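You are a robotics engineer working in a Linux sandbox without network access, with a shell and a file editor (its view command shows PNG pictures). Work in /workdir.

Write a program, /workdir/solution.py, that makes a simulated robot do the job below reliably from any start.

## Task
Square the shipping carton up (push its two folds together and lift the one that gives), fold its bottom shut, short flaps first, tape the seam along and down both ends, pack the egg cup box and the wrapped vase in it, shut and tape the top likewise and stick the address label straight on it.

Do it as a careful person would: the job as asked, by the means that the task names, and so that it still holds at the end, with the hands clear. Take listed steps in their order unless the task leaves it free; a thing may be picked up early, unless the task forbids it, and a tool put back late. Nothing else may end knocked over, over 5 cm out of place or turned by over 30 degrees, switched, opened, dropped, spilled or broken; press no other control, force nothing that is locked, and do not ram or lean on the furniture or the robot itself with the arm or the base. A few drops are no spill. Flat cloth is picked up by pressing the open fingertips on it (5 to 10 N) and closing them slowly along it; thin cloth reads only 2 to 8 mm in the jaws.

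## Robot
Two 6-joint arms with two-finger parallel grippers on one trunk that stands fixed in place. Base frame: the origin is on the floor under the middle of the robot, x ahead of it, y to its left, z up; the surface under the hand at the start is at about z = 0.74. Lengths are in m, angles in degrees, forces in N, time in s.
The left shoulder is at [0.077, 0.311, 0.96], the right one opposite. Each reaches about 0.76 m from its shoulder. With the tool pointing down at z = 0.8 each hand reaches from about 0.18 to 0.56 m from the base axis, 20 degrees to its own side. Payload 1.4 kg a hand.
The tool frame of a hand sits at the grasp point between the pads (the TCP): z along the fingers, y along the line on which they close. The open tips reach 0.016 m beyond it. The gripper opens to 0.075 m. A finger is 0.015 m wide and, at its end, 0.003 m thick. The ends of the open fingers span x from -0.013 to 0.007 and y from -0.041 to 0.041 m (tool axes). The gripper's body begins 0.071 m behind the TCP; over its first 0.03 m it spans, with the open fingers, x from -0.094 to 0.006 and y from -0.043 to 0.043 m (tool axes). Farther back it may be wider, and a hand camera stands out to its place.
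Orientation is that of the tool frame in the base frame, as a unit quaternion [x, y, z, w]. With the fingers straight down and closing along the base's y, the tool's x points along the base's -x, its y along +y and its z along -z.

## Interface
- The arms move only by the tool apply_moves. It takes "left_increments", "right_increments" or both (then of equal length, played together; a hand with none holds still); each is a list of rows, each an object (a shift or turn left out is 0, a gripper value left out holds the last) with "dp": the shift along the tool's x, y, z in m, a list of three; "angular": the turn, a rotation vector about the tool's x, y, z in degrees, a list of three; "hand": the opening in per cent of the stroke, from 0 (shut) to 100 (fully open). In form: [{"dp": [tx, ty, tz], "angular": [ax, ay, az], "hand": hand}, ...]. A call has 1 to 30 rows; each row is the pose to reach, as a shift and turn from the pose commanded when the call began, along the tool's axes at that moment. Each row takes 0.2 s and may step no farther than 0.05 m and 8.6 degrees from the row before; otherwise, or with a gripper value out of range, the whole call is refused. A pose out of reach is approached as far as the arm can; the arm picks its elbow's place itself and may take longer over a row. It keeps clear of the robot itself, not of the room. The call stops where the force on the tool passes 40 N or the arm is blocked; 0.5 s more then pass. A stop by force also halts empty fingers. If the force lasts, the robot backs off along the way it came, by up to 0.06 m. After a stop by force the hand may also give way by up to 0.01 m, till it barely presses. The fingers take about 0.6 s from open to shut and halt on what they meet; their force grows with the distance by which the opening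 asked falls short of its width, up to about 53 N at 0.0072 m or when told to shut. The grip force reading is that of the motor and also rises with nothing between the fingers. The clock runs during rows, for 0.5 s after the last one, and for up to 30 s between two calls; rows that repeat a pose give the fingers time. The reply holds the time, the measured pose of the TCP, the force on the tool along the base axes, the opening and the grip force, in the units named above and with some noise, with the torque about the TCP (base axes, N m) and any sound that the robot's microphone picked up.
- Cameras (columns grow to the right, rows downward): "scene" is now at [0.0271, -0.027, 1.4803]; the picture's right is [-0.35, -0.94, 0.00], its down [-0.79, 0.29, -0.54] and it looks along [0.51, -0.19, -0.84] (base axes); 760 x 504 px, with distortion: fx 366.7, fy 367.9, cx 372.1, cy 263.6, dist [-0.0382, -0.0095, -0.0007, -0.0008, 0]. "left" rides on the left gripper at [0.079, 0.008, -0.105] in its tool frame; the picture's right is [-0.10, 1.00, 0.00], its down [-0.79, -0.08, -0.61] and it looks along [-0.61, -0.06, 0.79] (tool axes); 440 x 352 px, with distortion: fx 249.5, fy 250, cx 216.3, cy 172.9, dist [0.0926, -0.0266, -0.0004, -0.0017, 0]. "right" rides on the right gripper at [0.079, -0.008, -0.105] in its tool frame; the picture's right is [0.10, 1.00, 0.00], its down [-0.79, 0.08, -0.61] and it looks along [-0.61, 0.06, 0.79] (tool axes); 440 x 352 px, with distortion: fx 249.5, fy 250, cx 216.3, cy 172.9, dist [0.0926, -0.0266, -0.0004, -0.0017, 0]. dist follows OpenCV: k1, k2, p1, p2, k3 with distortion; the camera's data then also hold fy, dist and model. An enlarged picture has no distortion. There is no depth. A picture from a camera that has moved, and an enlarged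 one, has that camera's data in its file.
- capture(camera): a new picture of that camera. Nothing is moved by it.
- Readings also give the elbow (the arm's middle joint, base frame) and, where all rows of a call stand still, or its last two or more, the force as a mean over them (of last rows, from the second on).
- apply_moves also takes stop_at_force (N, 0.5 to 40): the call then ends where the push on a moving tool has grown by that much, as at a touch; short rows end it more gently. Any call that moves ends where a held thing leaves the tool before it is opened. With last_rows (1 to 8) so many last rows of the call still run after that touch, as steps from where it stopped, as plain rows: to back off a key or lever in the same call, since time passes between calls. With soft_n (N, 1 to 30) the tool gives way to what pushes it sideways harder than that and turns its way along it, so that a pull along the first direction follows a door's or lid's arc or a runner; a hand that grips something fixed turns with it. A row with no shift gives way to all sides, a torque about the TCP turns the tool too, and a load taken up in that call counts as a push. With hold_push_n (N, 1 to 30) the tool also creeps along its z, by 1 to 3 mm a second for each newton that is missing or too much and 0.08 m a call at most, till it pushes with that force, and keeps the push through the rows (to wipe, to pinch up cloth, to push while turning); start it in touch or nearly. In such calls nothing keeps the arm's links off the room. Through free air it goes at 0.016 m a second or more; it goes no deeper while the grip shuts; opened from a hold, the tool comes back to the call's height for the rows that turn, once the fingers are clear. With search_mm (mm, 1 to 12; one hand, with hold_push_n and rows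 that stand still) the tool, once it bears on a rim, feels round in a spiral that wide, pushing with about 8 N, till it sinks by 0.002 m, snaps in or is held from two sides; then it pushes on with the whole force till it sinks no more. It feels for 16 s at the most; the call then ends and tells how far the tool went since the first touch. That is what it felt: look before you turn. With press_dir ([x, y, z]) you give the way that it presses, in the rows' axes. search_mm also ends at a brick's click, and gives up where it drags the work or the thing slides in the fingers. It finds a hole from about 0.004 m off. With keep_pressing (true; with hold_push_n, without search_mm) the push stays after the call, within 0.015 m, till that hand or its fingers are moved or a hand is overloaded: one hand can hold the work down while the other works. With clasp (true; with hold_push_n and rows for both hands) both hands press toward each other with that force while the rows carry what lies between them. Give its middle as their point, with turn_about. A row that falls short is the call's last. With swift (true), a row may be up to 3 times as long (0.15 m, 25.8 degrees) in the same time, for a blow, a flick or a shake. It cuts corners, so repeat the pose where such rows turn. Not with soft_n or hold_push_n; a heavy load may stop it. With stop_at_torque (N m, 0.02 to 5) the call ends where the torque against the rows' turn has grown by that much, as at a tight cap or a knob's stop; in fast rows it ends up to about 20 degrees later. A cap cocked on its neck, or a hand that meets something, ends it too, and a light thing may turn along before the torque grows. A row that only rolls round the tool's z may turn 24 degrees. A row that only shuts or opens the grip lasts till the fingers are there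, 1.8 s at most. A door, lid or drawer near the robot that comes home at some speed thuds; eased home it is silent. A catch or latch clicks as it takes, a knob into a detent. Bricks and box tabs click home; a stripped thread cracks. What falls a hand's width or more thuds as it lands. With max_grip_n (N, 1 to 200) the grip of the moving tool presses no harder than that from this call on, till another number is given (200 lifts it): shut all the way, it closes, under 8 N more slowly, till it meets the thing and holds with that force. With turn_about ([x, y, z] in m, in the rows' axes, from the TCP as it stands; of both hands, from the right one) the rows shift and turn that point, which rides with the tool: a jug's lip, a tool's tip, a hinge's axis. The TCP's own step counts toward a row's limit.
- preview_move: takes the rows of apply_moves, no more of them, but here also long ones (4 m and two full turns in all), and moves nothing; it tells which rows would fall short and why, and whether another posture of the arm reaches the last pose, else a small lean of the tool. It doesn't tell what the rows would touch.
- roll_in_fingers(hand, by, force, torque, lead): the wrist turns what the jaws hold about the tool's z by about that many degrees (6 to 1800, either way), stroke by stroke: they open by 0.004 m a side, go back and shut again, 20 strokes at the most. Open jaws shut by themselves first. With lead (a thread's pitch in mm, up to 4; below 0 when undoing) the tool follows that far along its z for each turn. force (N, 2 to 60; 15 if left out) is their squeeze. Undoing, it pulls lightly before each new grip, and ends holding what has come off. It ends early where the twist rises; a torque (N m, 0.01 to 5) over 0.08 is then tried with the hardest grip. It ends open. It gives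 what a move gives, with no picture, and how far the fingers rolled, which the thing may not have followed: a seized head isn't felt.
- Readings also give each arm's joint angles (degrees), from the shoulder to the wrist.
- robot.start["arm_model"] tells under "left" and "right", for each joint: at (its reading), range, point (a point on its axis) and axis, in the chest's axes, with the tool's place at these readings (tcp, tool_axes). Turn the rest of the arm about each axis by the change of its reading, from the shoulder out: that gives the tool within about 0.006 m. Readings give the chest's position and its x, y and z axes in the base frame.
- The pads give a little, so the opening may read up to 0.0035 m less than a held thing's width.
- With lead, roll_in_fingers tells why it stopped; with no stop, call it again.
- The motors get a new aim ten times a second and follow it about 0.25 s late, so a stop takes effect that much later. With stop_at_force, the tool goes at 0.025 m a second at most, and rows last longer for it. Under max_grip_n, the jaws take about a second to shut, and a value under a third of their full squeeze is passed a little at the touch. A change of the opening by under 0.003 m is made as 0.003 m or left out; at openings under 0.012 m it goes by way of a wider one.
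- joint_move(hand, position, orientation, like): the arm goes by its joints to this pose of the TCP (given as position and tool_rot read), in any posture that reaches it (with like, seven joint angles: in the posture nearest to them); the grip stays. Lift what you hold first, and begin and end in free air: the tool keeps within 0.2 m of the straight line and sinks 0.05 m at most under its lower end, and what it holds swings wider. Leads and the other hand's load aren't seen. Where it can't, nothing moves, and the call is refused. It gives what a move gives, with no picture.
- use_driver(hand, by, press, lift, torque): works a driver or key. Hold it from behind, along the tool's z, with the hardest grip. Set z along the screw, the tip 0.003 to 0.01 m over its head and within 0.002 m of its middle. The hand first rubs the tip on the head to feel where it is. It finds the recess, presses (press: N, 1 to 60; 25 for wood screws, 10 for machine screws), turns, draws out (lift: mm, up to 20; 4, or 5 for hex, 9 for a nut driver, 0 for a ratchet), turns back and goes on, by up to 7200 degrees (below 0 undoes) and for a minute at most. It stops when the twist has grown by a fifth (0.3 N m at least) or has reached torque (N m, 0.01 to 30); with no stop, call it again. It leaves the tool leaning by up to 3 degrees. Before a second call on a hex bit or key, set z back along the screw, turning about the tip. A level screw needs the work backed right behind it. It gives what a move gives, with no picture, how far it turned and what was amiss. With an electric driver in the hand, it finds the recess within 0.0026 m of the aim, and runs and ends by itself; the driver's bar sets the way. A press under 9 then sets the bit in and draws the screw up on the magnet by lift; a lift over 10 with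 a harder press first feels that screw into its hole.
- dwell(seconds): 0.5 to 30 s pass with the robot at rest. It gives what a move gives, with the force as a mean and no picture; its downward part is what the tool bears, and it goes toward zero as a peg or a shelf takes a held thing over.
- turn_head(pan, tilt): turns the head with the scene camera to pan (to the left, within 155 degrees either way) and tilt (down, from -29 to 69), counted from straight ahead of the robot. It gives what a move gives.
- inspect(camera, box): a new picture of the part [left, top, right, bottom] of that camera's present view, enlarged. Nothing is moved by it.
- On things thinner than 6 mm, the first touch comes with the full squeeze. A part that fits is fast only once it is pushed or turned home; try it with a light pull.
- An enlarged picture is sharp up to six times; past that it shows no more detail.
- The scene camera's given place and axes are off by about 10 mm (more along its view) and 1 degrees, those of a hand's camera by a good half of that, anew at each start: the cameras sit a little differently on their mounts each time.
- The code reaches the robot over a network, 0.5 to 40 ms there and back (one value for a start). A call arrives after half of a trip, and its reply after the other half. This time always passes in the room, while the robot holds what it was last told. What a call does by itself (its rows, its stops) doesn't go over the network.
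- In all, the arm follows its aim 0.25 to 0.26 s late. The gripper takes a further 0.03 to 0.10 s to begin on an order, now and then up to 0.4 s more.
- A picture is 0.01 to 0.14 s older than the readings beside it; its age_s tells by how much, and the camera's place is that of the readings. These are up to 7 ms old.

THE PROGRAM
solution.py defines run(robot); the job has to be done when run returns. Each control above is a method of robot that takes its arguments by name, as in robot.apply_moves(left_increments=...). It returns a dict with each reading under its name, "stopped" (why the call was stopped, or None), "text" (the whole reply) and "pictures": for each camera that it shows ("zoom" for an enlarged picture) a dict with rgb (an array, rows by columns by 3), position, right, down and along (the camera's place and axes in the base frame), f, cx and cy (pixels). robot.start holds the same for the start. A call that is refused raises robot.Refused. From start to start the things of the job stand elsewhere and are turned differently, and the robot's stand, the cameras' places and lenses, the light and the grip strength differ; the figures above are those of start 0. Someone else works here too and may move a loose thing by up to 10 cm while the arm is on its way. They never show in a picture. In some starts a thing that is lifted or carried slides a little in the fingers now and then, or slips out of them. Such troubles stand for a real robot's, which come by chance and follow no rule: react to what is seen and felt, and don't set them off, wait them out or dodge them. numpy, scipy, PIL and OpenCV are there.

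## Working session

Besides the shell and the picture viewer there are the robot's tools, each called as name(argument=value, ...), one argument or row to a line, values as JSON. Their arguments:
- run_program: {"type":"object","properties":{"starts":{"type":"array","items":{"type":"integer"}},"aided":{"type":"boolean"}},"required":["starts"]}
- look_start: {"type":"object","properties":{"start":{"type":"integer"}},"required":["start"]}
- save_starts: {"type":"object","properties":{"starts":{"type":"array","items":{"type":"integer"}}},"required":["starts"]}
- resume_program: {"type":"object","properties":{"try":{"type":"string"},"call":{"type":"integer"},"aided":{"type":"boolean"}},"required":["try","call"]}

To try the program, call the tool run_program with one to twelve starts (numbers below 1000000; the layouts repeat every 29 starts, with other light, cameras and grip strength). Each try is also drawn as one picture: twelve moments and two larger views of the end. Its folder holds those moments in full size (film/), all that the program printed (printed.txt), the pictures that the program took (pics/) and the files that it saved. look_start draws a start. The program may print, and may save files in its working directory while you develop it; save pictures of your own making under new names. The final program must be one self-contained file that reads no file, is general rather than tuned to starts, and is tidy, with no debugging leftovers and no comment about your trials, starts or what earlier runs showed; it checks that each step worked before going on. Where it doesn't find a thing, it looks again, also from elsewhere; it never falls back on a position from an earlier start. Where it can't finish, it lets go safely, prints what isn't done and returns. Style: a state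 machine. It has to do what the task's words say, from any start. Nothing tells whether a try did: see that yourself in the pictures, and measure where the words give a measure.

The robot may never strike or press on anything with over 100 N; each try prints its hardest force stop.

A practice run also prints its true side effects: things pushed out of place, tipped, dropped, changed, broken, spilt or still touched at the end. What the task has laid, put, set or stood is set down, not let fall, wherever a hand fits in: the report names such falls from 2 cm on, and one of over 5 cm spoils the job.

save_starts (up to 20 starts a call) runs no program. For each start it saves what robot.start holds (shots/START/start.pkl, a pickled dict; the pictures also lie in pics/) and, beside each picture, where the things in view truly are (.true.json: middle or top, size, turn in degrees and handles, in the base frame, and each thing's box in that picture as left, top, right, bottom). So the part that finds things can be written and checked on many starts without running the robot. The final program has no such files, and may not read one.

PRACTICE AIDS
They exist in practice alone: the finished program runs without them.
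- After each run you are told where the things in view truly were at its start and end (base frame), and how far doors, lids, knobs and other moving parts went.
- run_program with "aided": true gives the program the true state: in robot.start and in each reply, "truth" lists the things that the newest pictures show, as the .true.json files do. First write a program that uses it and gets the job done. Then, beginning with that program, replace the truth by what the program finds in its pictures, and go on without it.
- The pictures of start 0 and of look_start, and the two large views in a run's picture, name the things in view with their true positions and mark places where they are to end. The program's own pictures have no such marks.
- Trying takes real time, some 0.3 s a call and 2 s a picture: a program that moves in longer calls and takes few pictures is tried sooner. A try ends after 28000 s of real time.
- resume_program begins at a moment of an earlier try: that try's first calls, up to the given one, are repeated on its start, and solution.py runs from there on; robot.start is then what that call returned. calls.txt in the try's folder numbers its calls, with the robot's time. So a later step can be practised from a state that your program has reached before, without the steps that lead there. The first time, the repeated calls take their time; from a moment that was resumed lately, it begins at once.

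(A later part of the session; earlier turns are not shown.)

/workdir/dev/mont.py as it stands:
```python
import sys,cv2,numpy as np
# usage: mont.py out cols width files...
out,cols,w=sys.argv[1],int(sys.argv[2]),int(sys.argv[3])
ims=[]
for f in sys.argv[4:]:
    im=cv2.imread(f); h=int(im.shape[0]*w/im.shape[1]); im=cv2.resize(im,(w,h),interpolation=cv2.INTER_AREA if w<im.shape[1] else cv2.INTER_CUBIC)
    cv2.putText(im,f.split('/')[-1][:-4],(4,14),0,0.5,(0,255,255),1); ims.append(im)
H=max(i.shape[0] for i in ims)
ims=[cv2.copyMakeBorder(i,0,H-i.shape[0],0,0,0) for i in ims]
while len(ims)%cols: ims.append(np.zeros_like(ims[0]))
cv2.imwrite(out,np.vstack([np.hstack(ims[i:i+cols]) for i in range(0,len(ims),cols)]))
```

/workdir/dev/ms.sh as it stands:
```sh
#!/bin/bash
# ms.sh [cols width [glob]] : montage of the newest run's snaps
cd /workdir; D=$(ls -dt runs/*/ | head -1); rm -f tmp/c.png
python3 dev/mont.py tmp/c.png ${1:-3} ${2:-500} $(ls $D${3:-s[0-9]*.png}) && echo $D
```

resume_program(
  try="036_start0",
  call=147,
  aided=true,
)

```text
start 0: the program ran to its end; ended at 376 s after 27 calls; force stops 0; side effects: none; picture: runs/041_start0/film.png
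truly, at the start (base frame, m): shipping carton middle [0.418, -0.008, 0.742], turned -100.0 degrees; egg cup box middle [0.435, 0.176, 0.763], turned -57.0 degrees; shipping carton inside top [0.372, 0.001, 0.813], turned -100.0 degrees; wrapped vase middle [0.605, 0.137, 0.762], turned 7.0 degrees; address label middle [0.317, -0.351, 0.815], turned -76.0 degrees; shipping carton back bottom flap middle [0.305, -0.129, 0.751], turned to 0.0 degrees (shut 90.0, open 0.0); shipping carton back wall middle [0.393, -0.146, 0.751], turned to 178.0 degrees (shut 90.0, open 0.0); shipping carton front bottom flap middle [0.331, 0.008, 0.742], turned to 0.0 degrees (shut 90.0, open 0.0); shipping carton left bottom flap middle [0.34, 0.037, 0.748], turned to 0.0 degrees (shut 90.0, open 0.0); shipping carton back top flap middle [0.48, -0.162, 0.751], turned to 0.0 degrees (shut 90.0, open 0.0); label feeder middle [0.342, -0.344, 0.777], turned -76.0 degrees; shipping carton left wall middle [0.424, 0.022, 0.748], turned to 2.0 degrees (shut 90.0, open 0.0); shipping carton front top flap middle [0.506, -0.024, 0.742], turned to 0.0 degrees (shut 90.0, open 0.0); shipping carton left top flap middle [0.507, 0.006, 0.748], turned to 0.0 degrees (shut 90.0, open 0.0); red tape gun middle [0.593, -0.413, 0.769], turned 114.0 degrees
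truly, at the end (base frame, m): shipping carton middle [0.372, -0.05, 0.864], turned -64.0 degrees; egg cup box middle [0.322, 0.5, 0.763], turned -35.0 degrees; shipping carton inside top [0.436, -0.018, 0.911], turned -64.0 degrees; wrapped vase middle [0.516, 0.472, 0.762], turned 25.0 degrees; address label middle [0.317, -0.351, 0.815], turned -76.0 degrees; shipping carton left bottom flap middle [0.4, 0.057, 0.944], turned to 29.4 degrees (shut 90.0, open 0.0); shipping carton back bottom flap middle [0.502, 0.012, 0.953], turned to -0.7 degrees (shut 90.0, open 0.0); shipping carton right bottom flap middle [0.476, -0.099, 0.947], turned to 20.1 degrees (shut 90.0, open 0.0); shipping carton left wall middle [0.392, 0.073, 0.864], turned to 89.6 degrees (shut 90.0, open 0.0); shipping carton back wall middle [0.501, 0.012, 0.864], turned to 90.4 degrees (shut 90.0, open 0.0); shipping carton front bottom flap middle [0.372, -0.049, 0.953], turned to 1.4 degrees (shut 90.0, open 0.0); shipping carton right wall middle [0.481, -0.11, 0.864], turned to 89.6 degrees (shut 90.0, open 0.0); shipping carton left top flap middle [0.392, 0.073, 0.779], turned to -0.0 degrees (shut 90.0, open 0.0); shipping carton back top flap middle [0.501, 0.012, 0.775], turned to 0.2 degrees (shut 90.0, open 0.0); label feeder middle [0.342, -0.344, 0.777], turned -76.0 degrees; shipping carton right top flap middle [0.481, -0.11, 0.779], turned to -0.0 degrees (shut 90.0, open 0.0)
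truly, parts that move: shipping carton back bottom flap turns from 90 (shut) to 0 (open) degrees: 0 at the start, -0.7 to 3 on the way, -0.7 at the end; shipping carton back wall turns from 90 (shut) to 0 (open) degrees: 178 at the start, 87.1 to 178 on the way, 90.4 at the end; shipping carton front bottom flap turns from 90 (shut) to 0 (open) degrees: 0 at the start, -1.5 to 3 on the way, 1.4 at the end; shipping carton left bottom flap turns from 90 (shut) to 0 (open) degrees: 0 at the start, 0 to 61.7 on the way, 29.4 at the end; shipping carton back top flap turns from 90 (shut) to 0 (open) degrees: 0 at the start, -0.4 to 10 on the way, 0.2 at the end; shipping carton left wall turns from 90 (shut) to 0 (open) degrees: 2 at the start, 2 to 92.9 on the way, 89.6 at the end; shipping carton front top flap turns from 90 (shut) to 0 (open) degrees: 0 at the start, -2.5 to 1.4 on the way, -0.7 at the end; shipping carton left top flap turns from 90 (shut) to 0 (open) degrees: 0 at the start, 0 to 0 on the way, -0 at the end
s45 back B=0 back T=0 back wall=95 front B=-1 front T=1 left B=44 left T=0 left wall=84 right B=34 right T=0 right wall=84 [0.4145 0.0165 0.74  ]
[154] l [0.407 0.082 0.97 ] d [ 5  6 -4] [1 1 2] F [-1.7  4.4  1.9] w 0.0
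[154] r [ 0.427 -0.06   0.976] d [  6 -11   2] [-2  0 -2] F [-0.4 -3.8  0.6] w 0.0
s110 back B=0 back T=5 back wall=93 front B=-1 front T=-2 left B=60 left T=0 left wall=87 right B=52 right T=0 right wall=87 [ 0.433 -0.027  0.74 ]
[156] l [0.434 0.066 0.93 ] d [17 -5 21] [-1 -6  0] F [-0.5  0.   6.3] w 0.0
[156] r [ 0.444 -0.027  0.941] d [ 8 15 32] [ 3 -4  2] F [-1.4  2.1  6.2] w 0.0
slast back B=0 back T=6 back wall=87 front B=-1 front T=-1 left B=51 left T=0 left wall=92 right B=23 right T=0 right wall=92 [ 0.4395 -0.034   0.74  ]
[159] l [0.445 0.076 0.927] d [ 29 -10  39] [-3 -7  0] F [-2.   0.1  8.2] w 0.0
[159] r [ 0.442 -0.072  0.902] d [  6 -14  14] [-4 -1  0] F [-0.6  0.9  2. ] w 0.0
sfree back B=0 back T=1 back wall=89 front B=-1 front T=0 left B=29 left T=0 left wall=91 right B=19 right T=0 right wall=91 [ 0.436 -0.049  0.74 ]
[161] l [0.408 0.188 1.01 ] d [12  3  9] [ 1 -2  1] F [-1.7 -0.4  0.3] w 0.0
[161] r [ 0.434 -0.163  1.015] d [ 7 -6 14] [-1 -3 -1] F [-1.4  0.4 -1.1] w 0.0
CHECKPOINT shorts call 161
l45 back B=3 back T=2 back wall=90 front B=2 front T=0 left B=29 left T=0 left wall=89 right B=19 right T=0 right wall=89 [ 0.4375 -0.0495  0.74  ]
[168] l [ 0.506 -0.018  0.984] d [35 14 14] [ 0 -7  3] F [10.5  1.1  2. ] w 0.0
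[168] r [ 0.361 -0.06   0.971] d [-32   6   1] [2 7 3] F [-9.7 -3.7  2.8] w 0.0
STOP stopped in row 7 (left hand): the arm was blocked (hand on something outside); the commanded pose is now the measured one
l90 back B=2 back T=6 back wall=90 front B=3 front T=0 left B=29 left T=0 left wall=89 right B=19 right T=0 right wall=89 [ 0.4445 -0.044   0.74  ]
[171] l [ 0.525 -0.014  0.985] d [0 0 0] [0 0 0] F [0.4 0.6 0.6] w 0.0
[171] r [ 0.364 -0.047  0.95 ] d [0 0 1] [0 0 0] F [-1.9 -1.   1. ] w 0.0
lfree back B=0 back T=0 back wall=90 front B=1 front T=0 left B=29 left T=0 left wall=89 right B=20 right T=0 right wall=89 [ 0.4365 -0.0185  0.74  ]
[174] l [0.476 0.125 1.005] d [ -2   4 -11] [2 2 1] F [1.7 0.5 1.1] w 0.0
[174] r [ 0.391 -0.225  1.019] d [ 5 -5  3] [-2 -1 -2] F [-1.2  1.  -0.8] w 0.0
CHECKPOINT longs call 174
```

```bash
cd /workdir; dev/ms.sh 4 400
```

```text
runs/041_start0/
```

View /workdir/tmp/c.png

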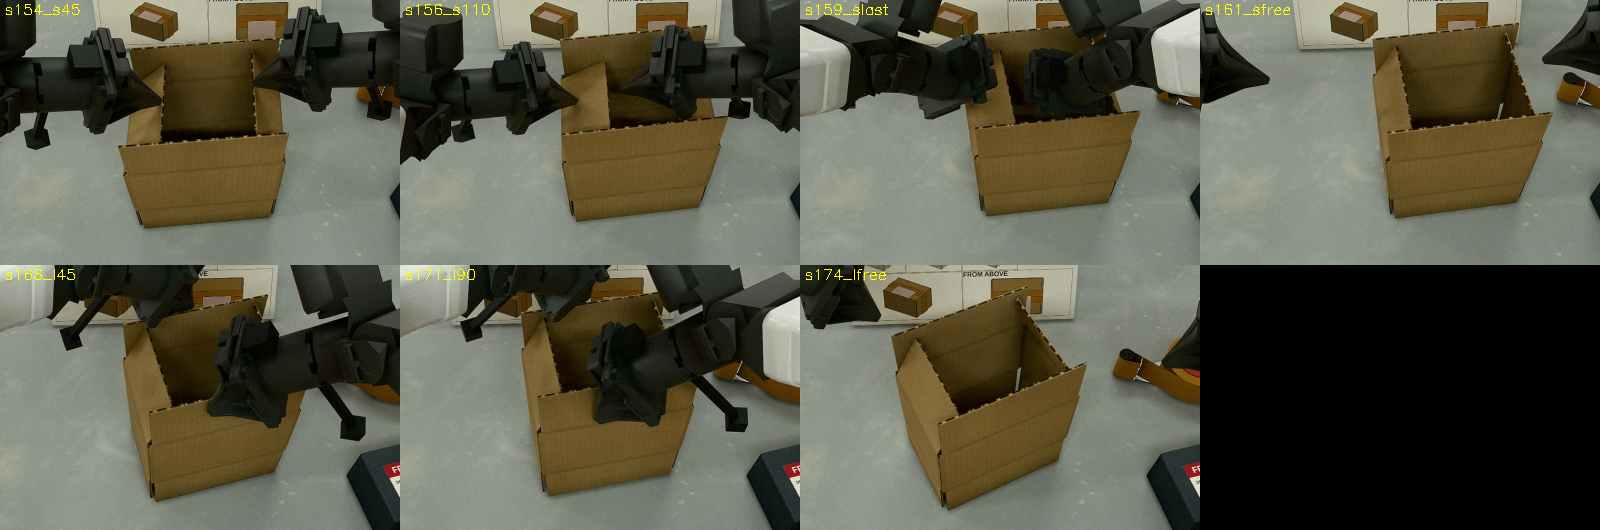

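```bash
cd /workdir; ls dev; wc -l dev/*.py
```

```text
__pycache__
dry.py
exp.py
kin.py
lib.py
lib_old.py
mont.py
ms.sh
steps0.py
stiff.py
vis.py
   28 dev/dry.py
    6 dev/exp.py
   42 dev/kin.py
  211 dev/lib.py
  162 dev/lib_old.py
   11 dev/mont.py
  149 dev/steps0.py
   11 dev/stiff.py
   14 dev/vis.py
  634 total
```

```bash
cd /workdir; cat dev/lib.py
```

```text
import numpy as np, json, pickle, os, time
from scipy.spatial.transform import Rotation as Rot
np.set_printoptions(precision=4,suppress=True,linewidth=170)
X,Y,Z=np.eye(3)
TABLE=0.74
def unit(v):
    v=np.asarray(v,float); return v/np.linalg.norm(v)
def rot(axis,deg):
    a=unit(axis); t=np.radians(deg)
    K=np.array([[0,-a[2],a[1]],[a[2],0,-a[0]],[-a[1],a[0],0]])
    return np.eye(3)+np.sin(t)*K+(1-np.cos(t))*K@K
def rotvec(R): return np.degrees(Rot.from_matrix(R).as_rotvec())
def frame(z,y=None,x=None):
    z=unit(z)
    if y is not None:
        y=unit(np.asarray(y,float)-z*(z@y)); return np.column_stack([np.cross(y,z),y,z])
    x=unit(np.asarray(x,float)-z*(z@x)); return np.column_stack([x,np.cross(z,x),z])
def heading(deg): return np.array([np.cos(np.radians(deg)),np.sin(np.radians(deg)),0.])
def aim(az,down,roll=0):
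    "tool z at azimuth az, pitched down; roll 0: jaws level, camera below/behind"
    return rot(Z,az)@rot(Y,down)@rot(X,roll)@np.array([[0,0,1.],[0,1,0],[-1,0,0]])
def wrap(a): return (a+180)%360-180
LO=np.array([-148,-88,2,-88,2,-118.]); HI=np.array([173,118,175,88,178,118.])
class Kin:
    "q: base yaw (ccw), shoulder, elbow, pitch, wrist yaw (ccw, 0 straight), roll"
    lo=np.array([-140,-88,2,-88,-88,-118.]); hi=np.array([140,118,175,88,88,118.])
    U,F,FO,WL,TL,TO,SO=0.264,0.245,0.06,0.074,0.1664,0.044,0.02
    def __init__(s,hand):
        s.sg=1 if hand=='left' else -1
        s.base=np.array([0.06,0.3*s.sg,0.96])
    def from_reading(s,j):
        return np.array([-s.sg*j[0],j[1],j[3],j[4],s.sg*(j[5]-90),-s.sg*j[6]])
    def chain(s,q):
        R=rot(Z,q[0]); sh=s.base+R@[s.SO,0,0]
        R=R@rot(Y,q[1]); el=sh+R@[0,0,s.U]
        R=R@rot(Y,q[2]-90); w1=el+R@[s.F,0,s.FO]
        R=R@rot(Y,q[3]); w2=w1+R@[s.WL,0,0]; up=R[:,2]
        R=R@rot(Z,q[4])@rot(X,q[5]); p=w2+R@[s.TL,0,-s.TO]
        return p,R@np.array([[0,0,1.],[0,1,0],[-1,0,0]]),(sh,el,w1,w2,up)
    def fk(s,q): return s.chain(q)[:2]
    def ik(s,p,R):
        w=p-s.TL*R[:,2]-s.TO*R[:,0]-s.base
        q0=np.degrees(np.arctan2(w[1],w[0])); M=rot(Z,-q0)@R
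        z=M[:,2]; q4=np.degrees(np.arcsin(np.clip(z[1],-1,1))); pit=np.degrees(np.arctan2(-z[2],z[0]))
        if pit<-120: pit+=360
        y=rot(Z,-q4)@rot(Y,-pit)@M[:,1]; q5=np.degrees(np.arctan2(y[2],y[1]))
        a=np.hypot(w[0],w[1])-s.SO-s.WL*np.cos(np.radians(pit)); b=w[2]+s.WL*np.sin(np.radians(pit))
        d=np.hypot(a,b); f=np.hypot(s.F,s.FO)
        c=(d*d-s.U**2-f*f)/(2*s.U*f)
        if abs(c)>1: return None
        e=np.arccos(c)
        q1=np.degrees(np.arctan2(a,b)-np.arctan2(f*np.sin(e),s.U+f*c)); q2=np.degrees(e+np.arctan2(s.FO,s.F))
        return np.array([q0,q1,q2,pit-(q1+q2-90),q4,q5])
    def margin(s,p,R):
        q=s.ik(p,R)
        if q is None: return -90.
        lo=s.lo.copy(); lo[2]=25
        return float(min((q-lo).min(),(s.hi-q).min()))

STIFF=np.radians([80,80,80,10,10,10.])
FRICTION=np.array([0.3,0.6,1.2,1.0,0.3,0.8])
TCP=np.zeros(3); TIP=np.array([0,0,0.016])
class Goal:
    "tool point `at` to p, tool axes R, pushing there with force push"
    def __init__(s,p=None,R=None,grip=None,push=(0,0,0),at=TCP):
        s.p=None if p is None else np.array(p,float); s.R=R; s.grip=grip; s.push=None if push is None else np.array(push,float); s.at=np.array(at,float)
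class Hand(Kin):
    def __init__(s,name):
        super().__init__(name); s.name=name; s.grip=100.; s.weight=0.; s.com=np.zeros(3); s.way=np.zeros(6); s.bias=np.zeros(6); s.wrench=np.zeros(6)
    def read(s,r):
        n=s.name
        s.p=np.array(r[n+'_position']); s.R=Rot.from_quat(r[n+'_tool_rot']).as_matrix()
        s.force=np.array(r[n+'_ft_force']); s.torque=np.array(r[n+'_wrist_torque']); s.width=r[n+'_width']
        s.q=s.from_reading(r[n+'_joint angles']); s.gf=r[n+'_grasp_force']
    def sync(s):
        s.cp,s.cR=s.p.copy(),s.R.copy(); s.wp,s.wR=s.p.copy(),s.R.copy(); s.wrench=np.zeros(6); s.way=np.zeros(6); s.bias=np.zeros(6)
    def at(s,pt): return s.p+s.R@pt
    def aimed(s,pt): return s.wp+s.wR@pt
    def jac(s,q):
        p,R,(sh,el,w1,w2,up)=s.chain(q); side=rot(Z,q[0])@Y
        ax=np.array([Z,side,side,side,up,R[:,2]]); pt=np.array([s.base,sh,el,w1,w2,w2])
        return np.vstack([np.cross(ax,p-pt).T,ax.T])
    def offset(s,q,R,wrench):
        lift=s.weight*Z
        return s.jac(q).T@(wrench+np.r_[lift,np.cross(R@s.com,lift)])/STIFF
    def felt(s):
        "force and torque that the tool exerts, from how far the joints trail"
        tau=STIFF*(s.ik(s.cp,s.cR)-s.q-FRICTION*s.way-s.offset(s.q,s.R,np.zeros(6)))
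        return np.linalg.solve(s.jac(s.q).T,tau)
def slerp(A,B,t): return Rot.from_rotvec(Rot.from_matrix(B@A.T).as_rotvec()*t).as_matrix()@A
def angle(A,B): return float(np.linalg.norm(rotvec(A@B.T)))
class Bot:
    def __init__(s,robot,state=None):
        s.r=robot; s.L=Hand('left'); s.R=Hand('right'); s.n=0; s.truth={}; s.mem={}
        if state is None:
            s.take(robot.start); s.L.sync(); s.R.sync()
        else:
            s.__dict__.update(pickle.load(open(state,'rb'))); s.take(robot.start)
    def save(s,name):
        pickle.dump({k:v for k,v in s.__dict__.items() if k not in('r','last')},open(f'{name}.state','wb')); print('CHECKPOINT',name,'call',s.n)
    def take(s,r):
        s.last=r
        if 'left_position' in r: s.L.read(r); s.R.read(r); s.t=r['time_s']
        for t in r.get('truth') or []: s.truth[t['name']]=t
        return r
    def call(s,name,**k):
        s.n+=1
        return s.take(getattr(s.r,name)(**k))
    def move(s,*legs,speed=0.15,turn=35,swing=False,**opt):
        "legs: dicts hand -> Goal, played one after the other"
        hands=[h for h in(s.L,s.R) if any(h in leg for leg in legs)]
        rows={h:[] for h in hands}
        for leg in legs:
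            spans={}; n=1
            for h in hands:
                g=leg.get(h) or Goal(push=None)
                R1=h.wR if g.R is None else g.R; a0=h.aimed(g.at); a1=a0 if g.p is None else g.p; p1=a1-R1@g.at
                w1=h.wrench if g.push is None else np.r_[g.push,np.cross(R1@g.at,g.push)]
                q0,q1=h.ik(h.wp,h.wR),h.ik(p1,R1)
                if q1 is None: raise RuntimeError('unreachable %s %s'%(h.name,p1))
                n=max(n,np.linalg.norm(p1-h.wp)/(0.2*speed),np.linalg.norm(a1-a0)/(0.2*speed),angle(R1,h.wR)/(0.2*turn),np.abs(w1-h.wrench)[:3].max()/4)
                if swing: n=max(n,np.abs(q1-q0).max()/(0.2*turn))
                spans[h]=(g,R1,a0,a1,p1,w1,q0,q1)
            n=int(np.ceil(n-1e-6))
            for h,(g,R1,a0,a1,p1,w1,q0,q1) in spans.items():
                last=q0
                for i in range(1,n+1):
                    t=i/n
                    if swing: q=q0+(q1-q0)*t; R=h.fk(q)[1]
                    else:
                        R=slerp(h.wR,R1,t); q=h.ik(a0+(a1-a0)*t-R@g.at,R)
                        if q is None: raise RuntimeError('unreachable on the way %s'%h.name)
                    h.way=np.clip(h.way+(q-last)/0.5,-1,1); last=q
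                    qc=q+h.offset(q,R,h.wrench+(w1-h.wrench)*t)+FRICTION*h.way+h.bias
                    lo=h.lo+1; lo[2]=20
                    if (qc<lo).any() or (qc>h.hi-1).any(): print('!! limit',h.name,np.round(qc))
                    rows[h].append((np.clip(qc,lo,h.hi-1),g.grip))
                h.wp,h.wR,h.wrench=p1,R1,w1
        return s.send(rows,**opt)
    def send(s,rows,**opt):
        hands=list(rows); prev={h:h.ik(h.cp,h.cR) for h in hands}; poses={h:[] for h in hands}
        for i in range(len(rows[hands[0]])):
            k=1
            for h in hands:
                (pa,Ra),(pb,Rb)=h.fk(prev[h]),h.fk(rows[h][i][0])
                k=max(k,int(np.ceil(max(np.linalg.norm(pb-pa)/0.046,angle(Ra,Rb)/8))))
            for h in hands:
                q,grip=rows[h][i]
                poses[h]+=[(*h.fk(prev[h]+(q-prev[h])*j/k),grip) for j in range(1,k+1)]; prev[h]=q
        for i in range(0,len(poses[hands[0]]),30):
            k={}
            for h in hands:
                inc=k[h.name+'_increments']=[]
                for p,R,grip in poses[h][i:i+30]:
                    inc.append({'dp':(h.cR.T@(p-h.cp)).tolist(),'angular':rotvec(h.cR.T@R).tolist()})
                    if grip is not None: inc[-1]['hand']=h.grip=float(grip)
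            r=s.call('apply_moves',**k,**opt)
            for h in hands: h.cp,h.cR=poses[h][i:i+30][-1][:2]
            if r['stopped']:
                print('STOP',r['stopped'])
                for h in hands: h.sync()
                return False
        for h in hands:
            if not h.wrench.any() and not h.weight and 'time_s' in r:
                with open('/workdir/tmp/fric.log','a') as f: f.write(json.dumps([os.getcwd()[-12:],h.name,h.ik(h.cp,h.cR).tolist(),h.q.tolist(),h.way.tolist()])+'\n')
        return True
    def go(s,h,*a,speed=0.15,turn=35,swing=False,opt={},**k): return s.move({h:Goal(*a,**k)},speed=speed,turn=turn,swing=swing,**opt)
    def fly(s,h,*a,**k): return s.go(h,*a,speed=0.22,turn=40,swing=True,**k)
    def jaws(s,h,g,**opt): return s.move({h:Goal(grip=g,push=None)},**opt)
    def settle(s,*hands,n=3,tol=0.003):
        for i in range(n):
            off=[h for h in hands if np.linalg.norm(h.wp-h.p)>tol or angle(h.wR,h.R)>1.5]
            if not off: break
            for h in off: h.bias=h.bias+0.8*(h.ik(h.wp,h.wR)-h.q)
            s.move({h:Goal(push=None) for h in off})
    def pic(s,cam): return s.call('capture',camera=cam)['pictures'][cam]
    def zoom(s,cam,P,size,ref):
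        d=np.array(P)-ref['position']; z=d@ref['along']; H,W=ref['shape']
        u,v=ref['cx']+ref['f']*(d@ref['right'])/z,ref['cy']+ref['f']*(d@ref['down'])/z
        w=min(size*ref['f']/z,W); hh=w*H/W
        u=np.clip(u,w/2,W-w/2); v=np.clip(v,hh/2,H-hh/2)
        return s.call('inspect',camera=cam,box=[int(u-w/2),int(v-hh/2),int(u+w/2),int(v+hh/2)])['pictures']['zoom']
    def head(s,pan,tilt):
        s.call('turn_head',pan=pan,tilt=tilt); p=s.pic('scene'); s.ref={k:v for k,v in p.items() if k!='rgb'}; s.ref['shape']=p['rgb'].shape[:2]; return p
    def look(s,P,size=0.5): return s.zoom('scene',P,size,s.ref)
    def show(s,*hs,tag=''):
        for h in hs: print(f'[{s.n}]{tag} {h.name[0]}',np.round(h.p,3),'d',np.round((h.p-h.wp)*1000).astype(int),np.round(rotvec(h.R@h.wR.T)).astype(int),'F',h.force,'w',h.width)
def _snap(s,name,P,size=0.5):
    import cv2
    p=s.look(P,size); cv2.imwrite(f's{s.n:03d}_{name}.png',p['rgb'][:,:,::-1]); return p
def _hsnap(s,name,cam):
    import cv2
    p=s.pic(cam); cv2.imwrite(f's{s.n:03d}_{name}.png',p['rgb'][::-1,::-1,::-1]); return p
def _tr(s,n):
    t=s.truth.get(n); return None if t is None else {k:t[k] for k in('centre','yaw','tilt','foot_top_z','handles','size') if k in t}
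def _angles(s):
    return ' '.join(n.replace('shipping carton ','').replace(' flap','').replace('bottom','B').replace('top','T')+'=%d'%t['now'] for n,t in sorted(s.truth.items()) if 'now' in t)
Bot.snap=_snap; Bot.hsnap=_hsnap; Bot.tr=_tr; Bot.angles=_angles

def steep(h,p,roll=0,az=None,most=90,room=12,at=TIP):
    "steepest tool pose with joint room at point p"
    p=np.array(p,float); d=p-h.base; a=np.degrees(np.arctan2(d[1],d[0])) if az is None else az
    for down in range(most,0,-3):
        R=aim(a,down,roll)
        if h.margin(p-R@at,R)>=room: return R
    raise RuntimeError('no pose')
def _hzoom(s,name,cam,P,size):
    import cv2
    p=s.pic(cam); ref={k:v for k,v in p.items() if k!='rgb'}; ref['shape']=p['rgb'].shape[:2]
    p=s.zoom(cam,P,size,ref); cv2.imwrite(f's{s.n:03d}_{name}.png',p['rgb'][::-1,::-1,::-1]); return p
Bot.hzoom=_hzoom
```

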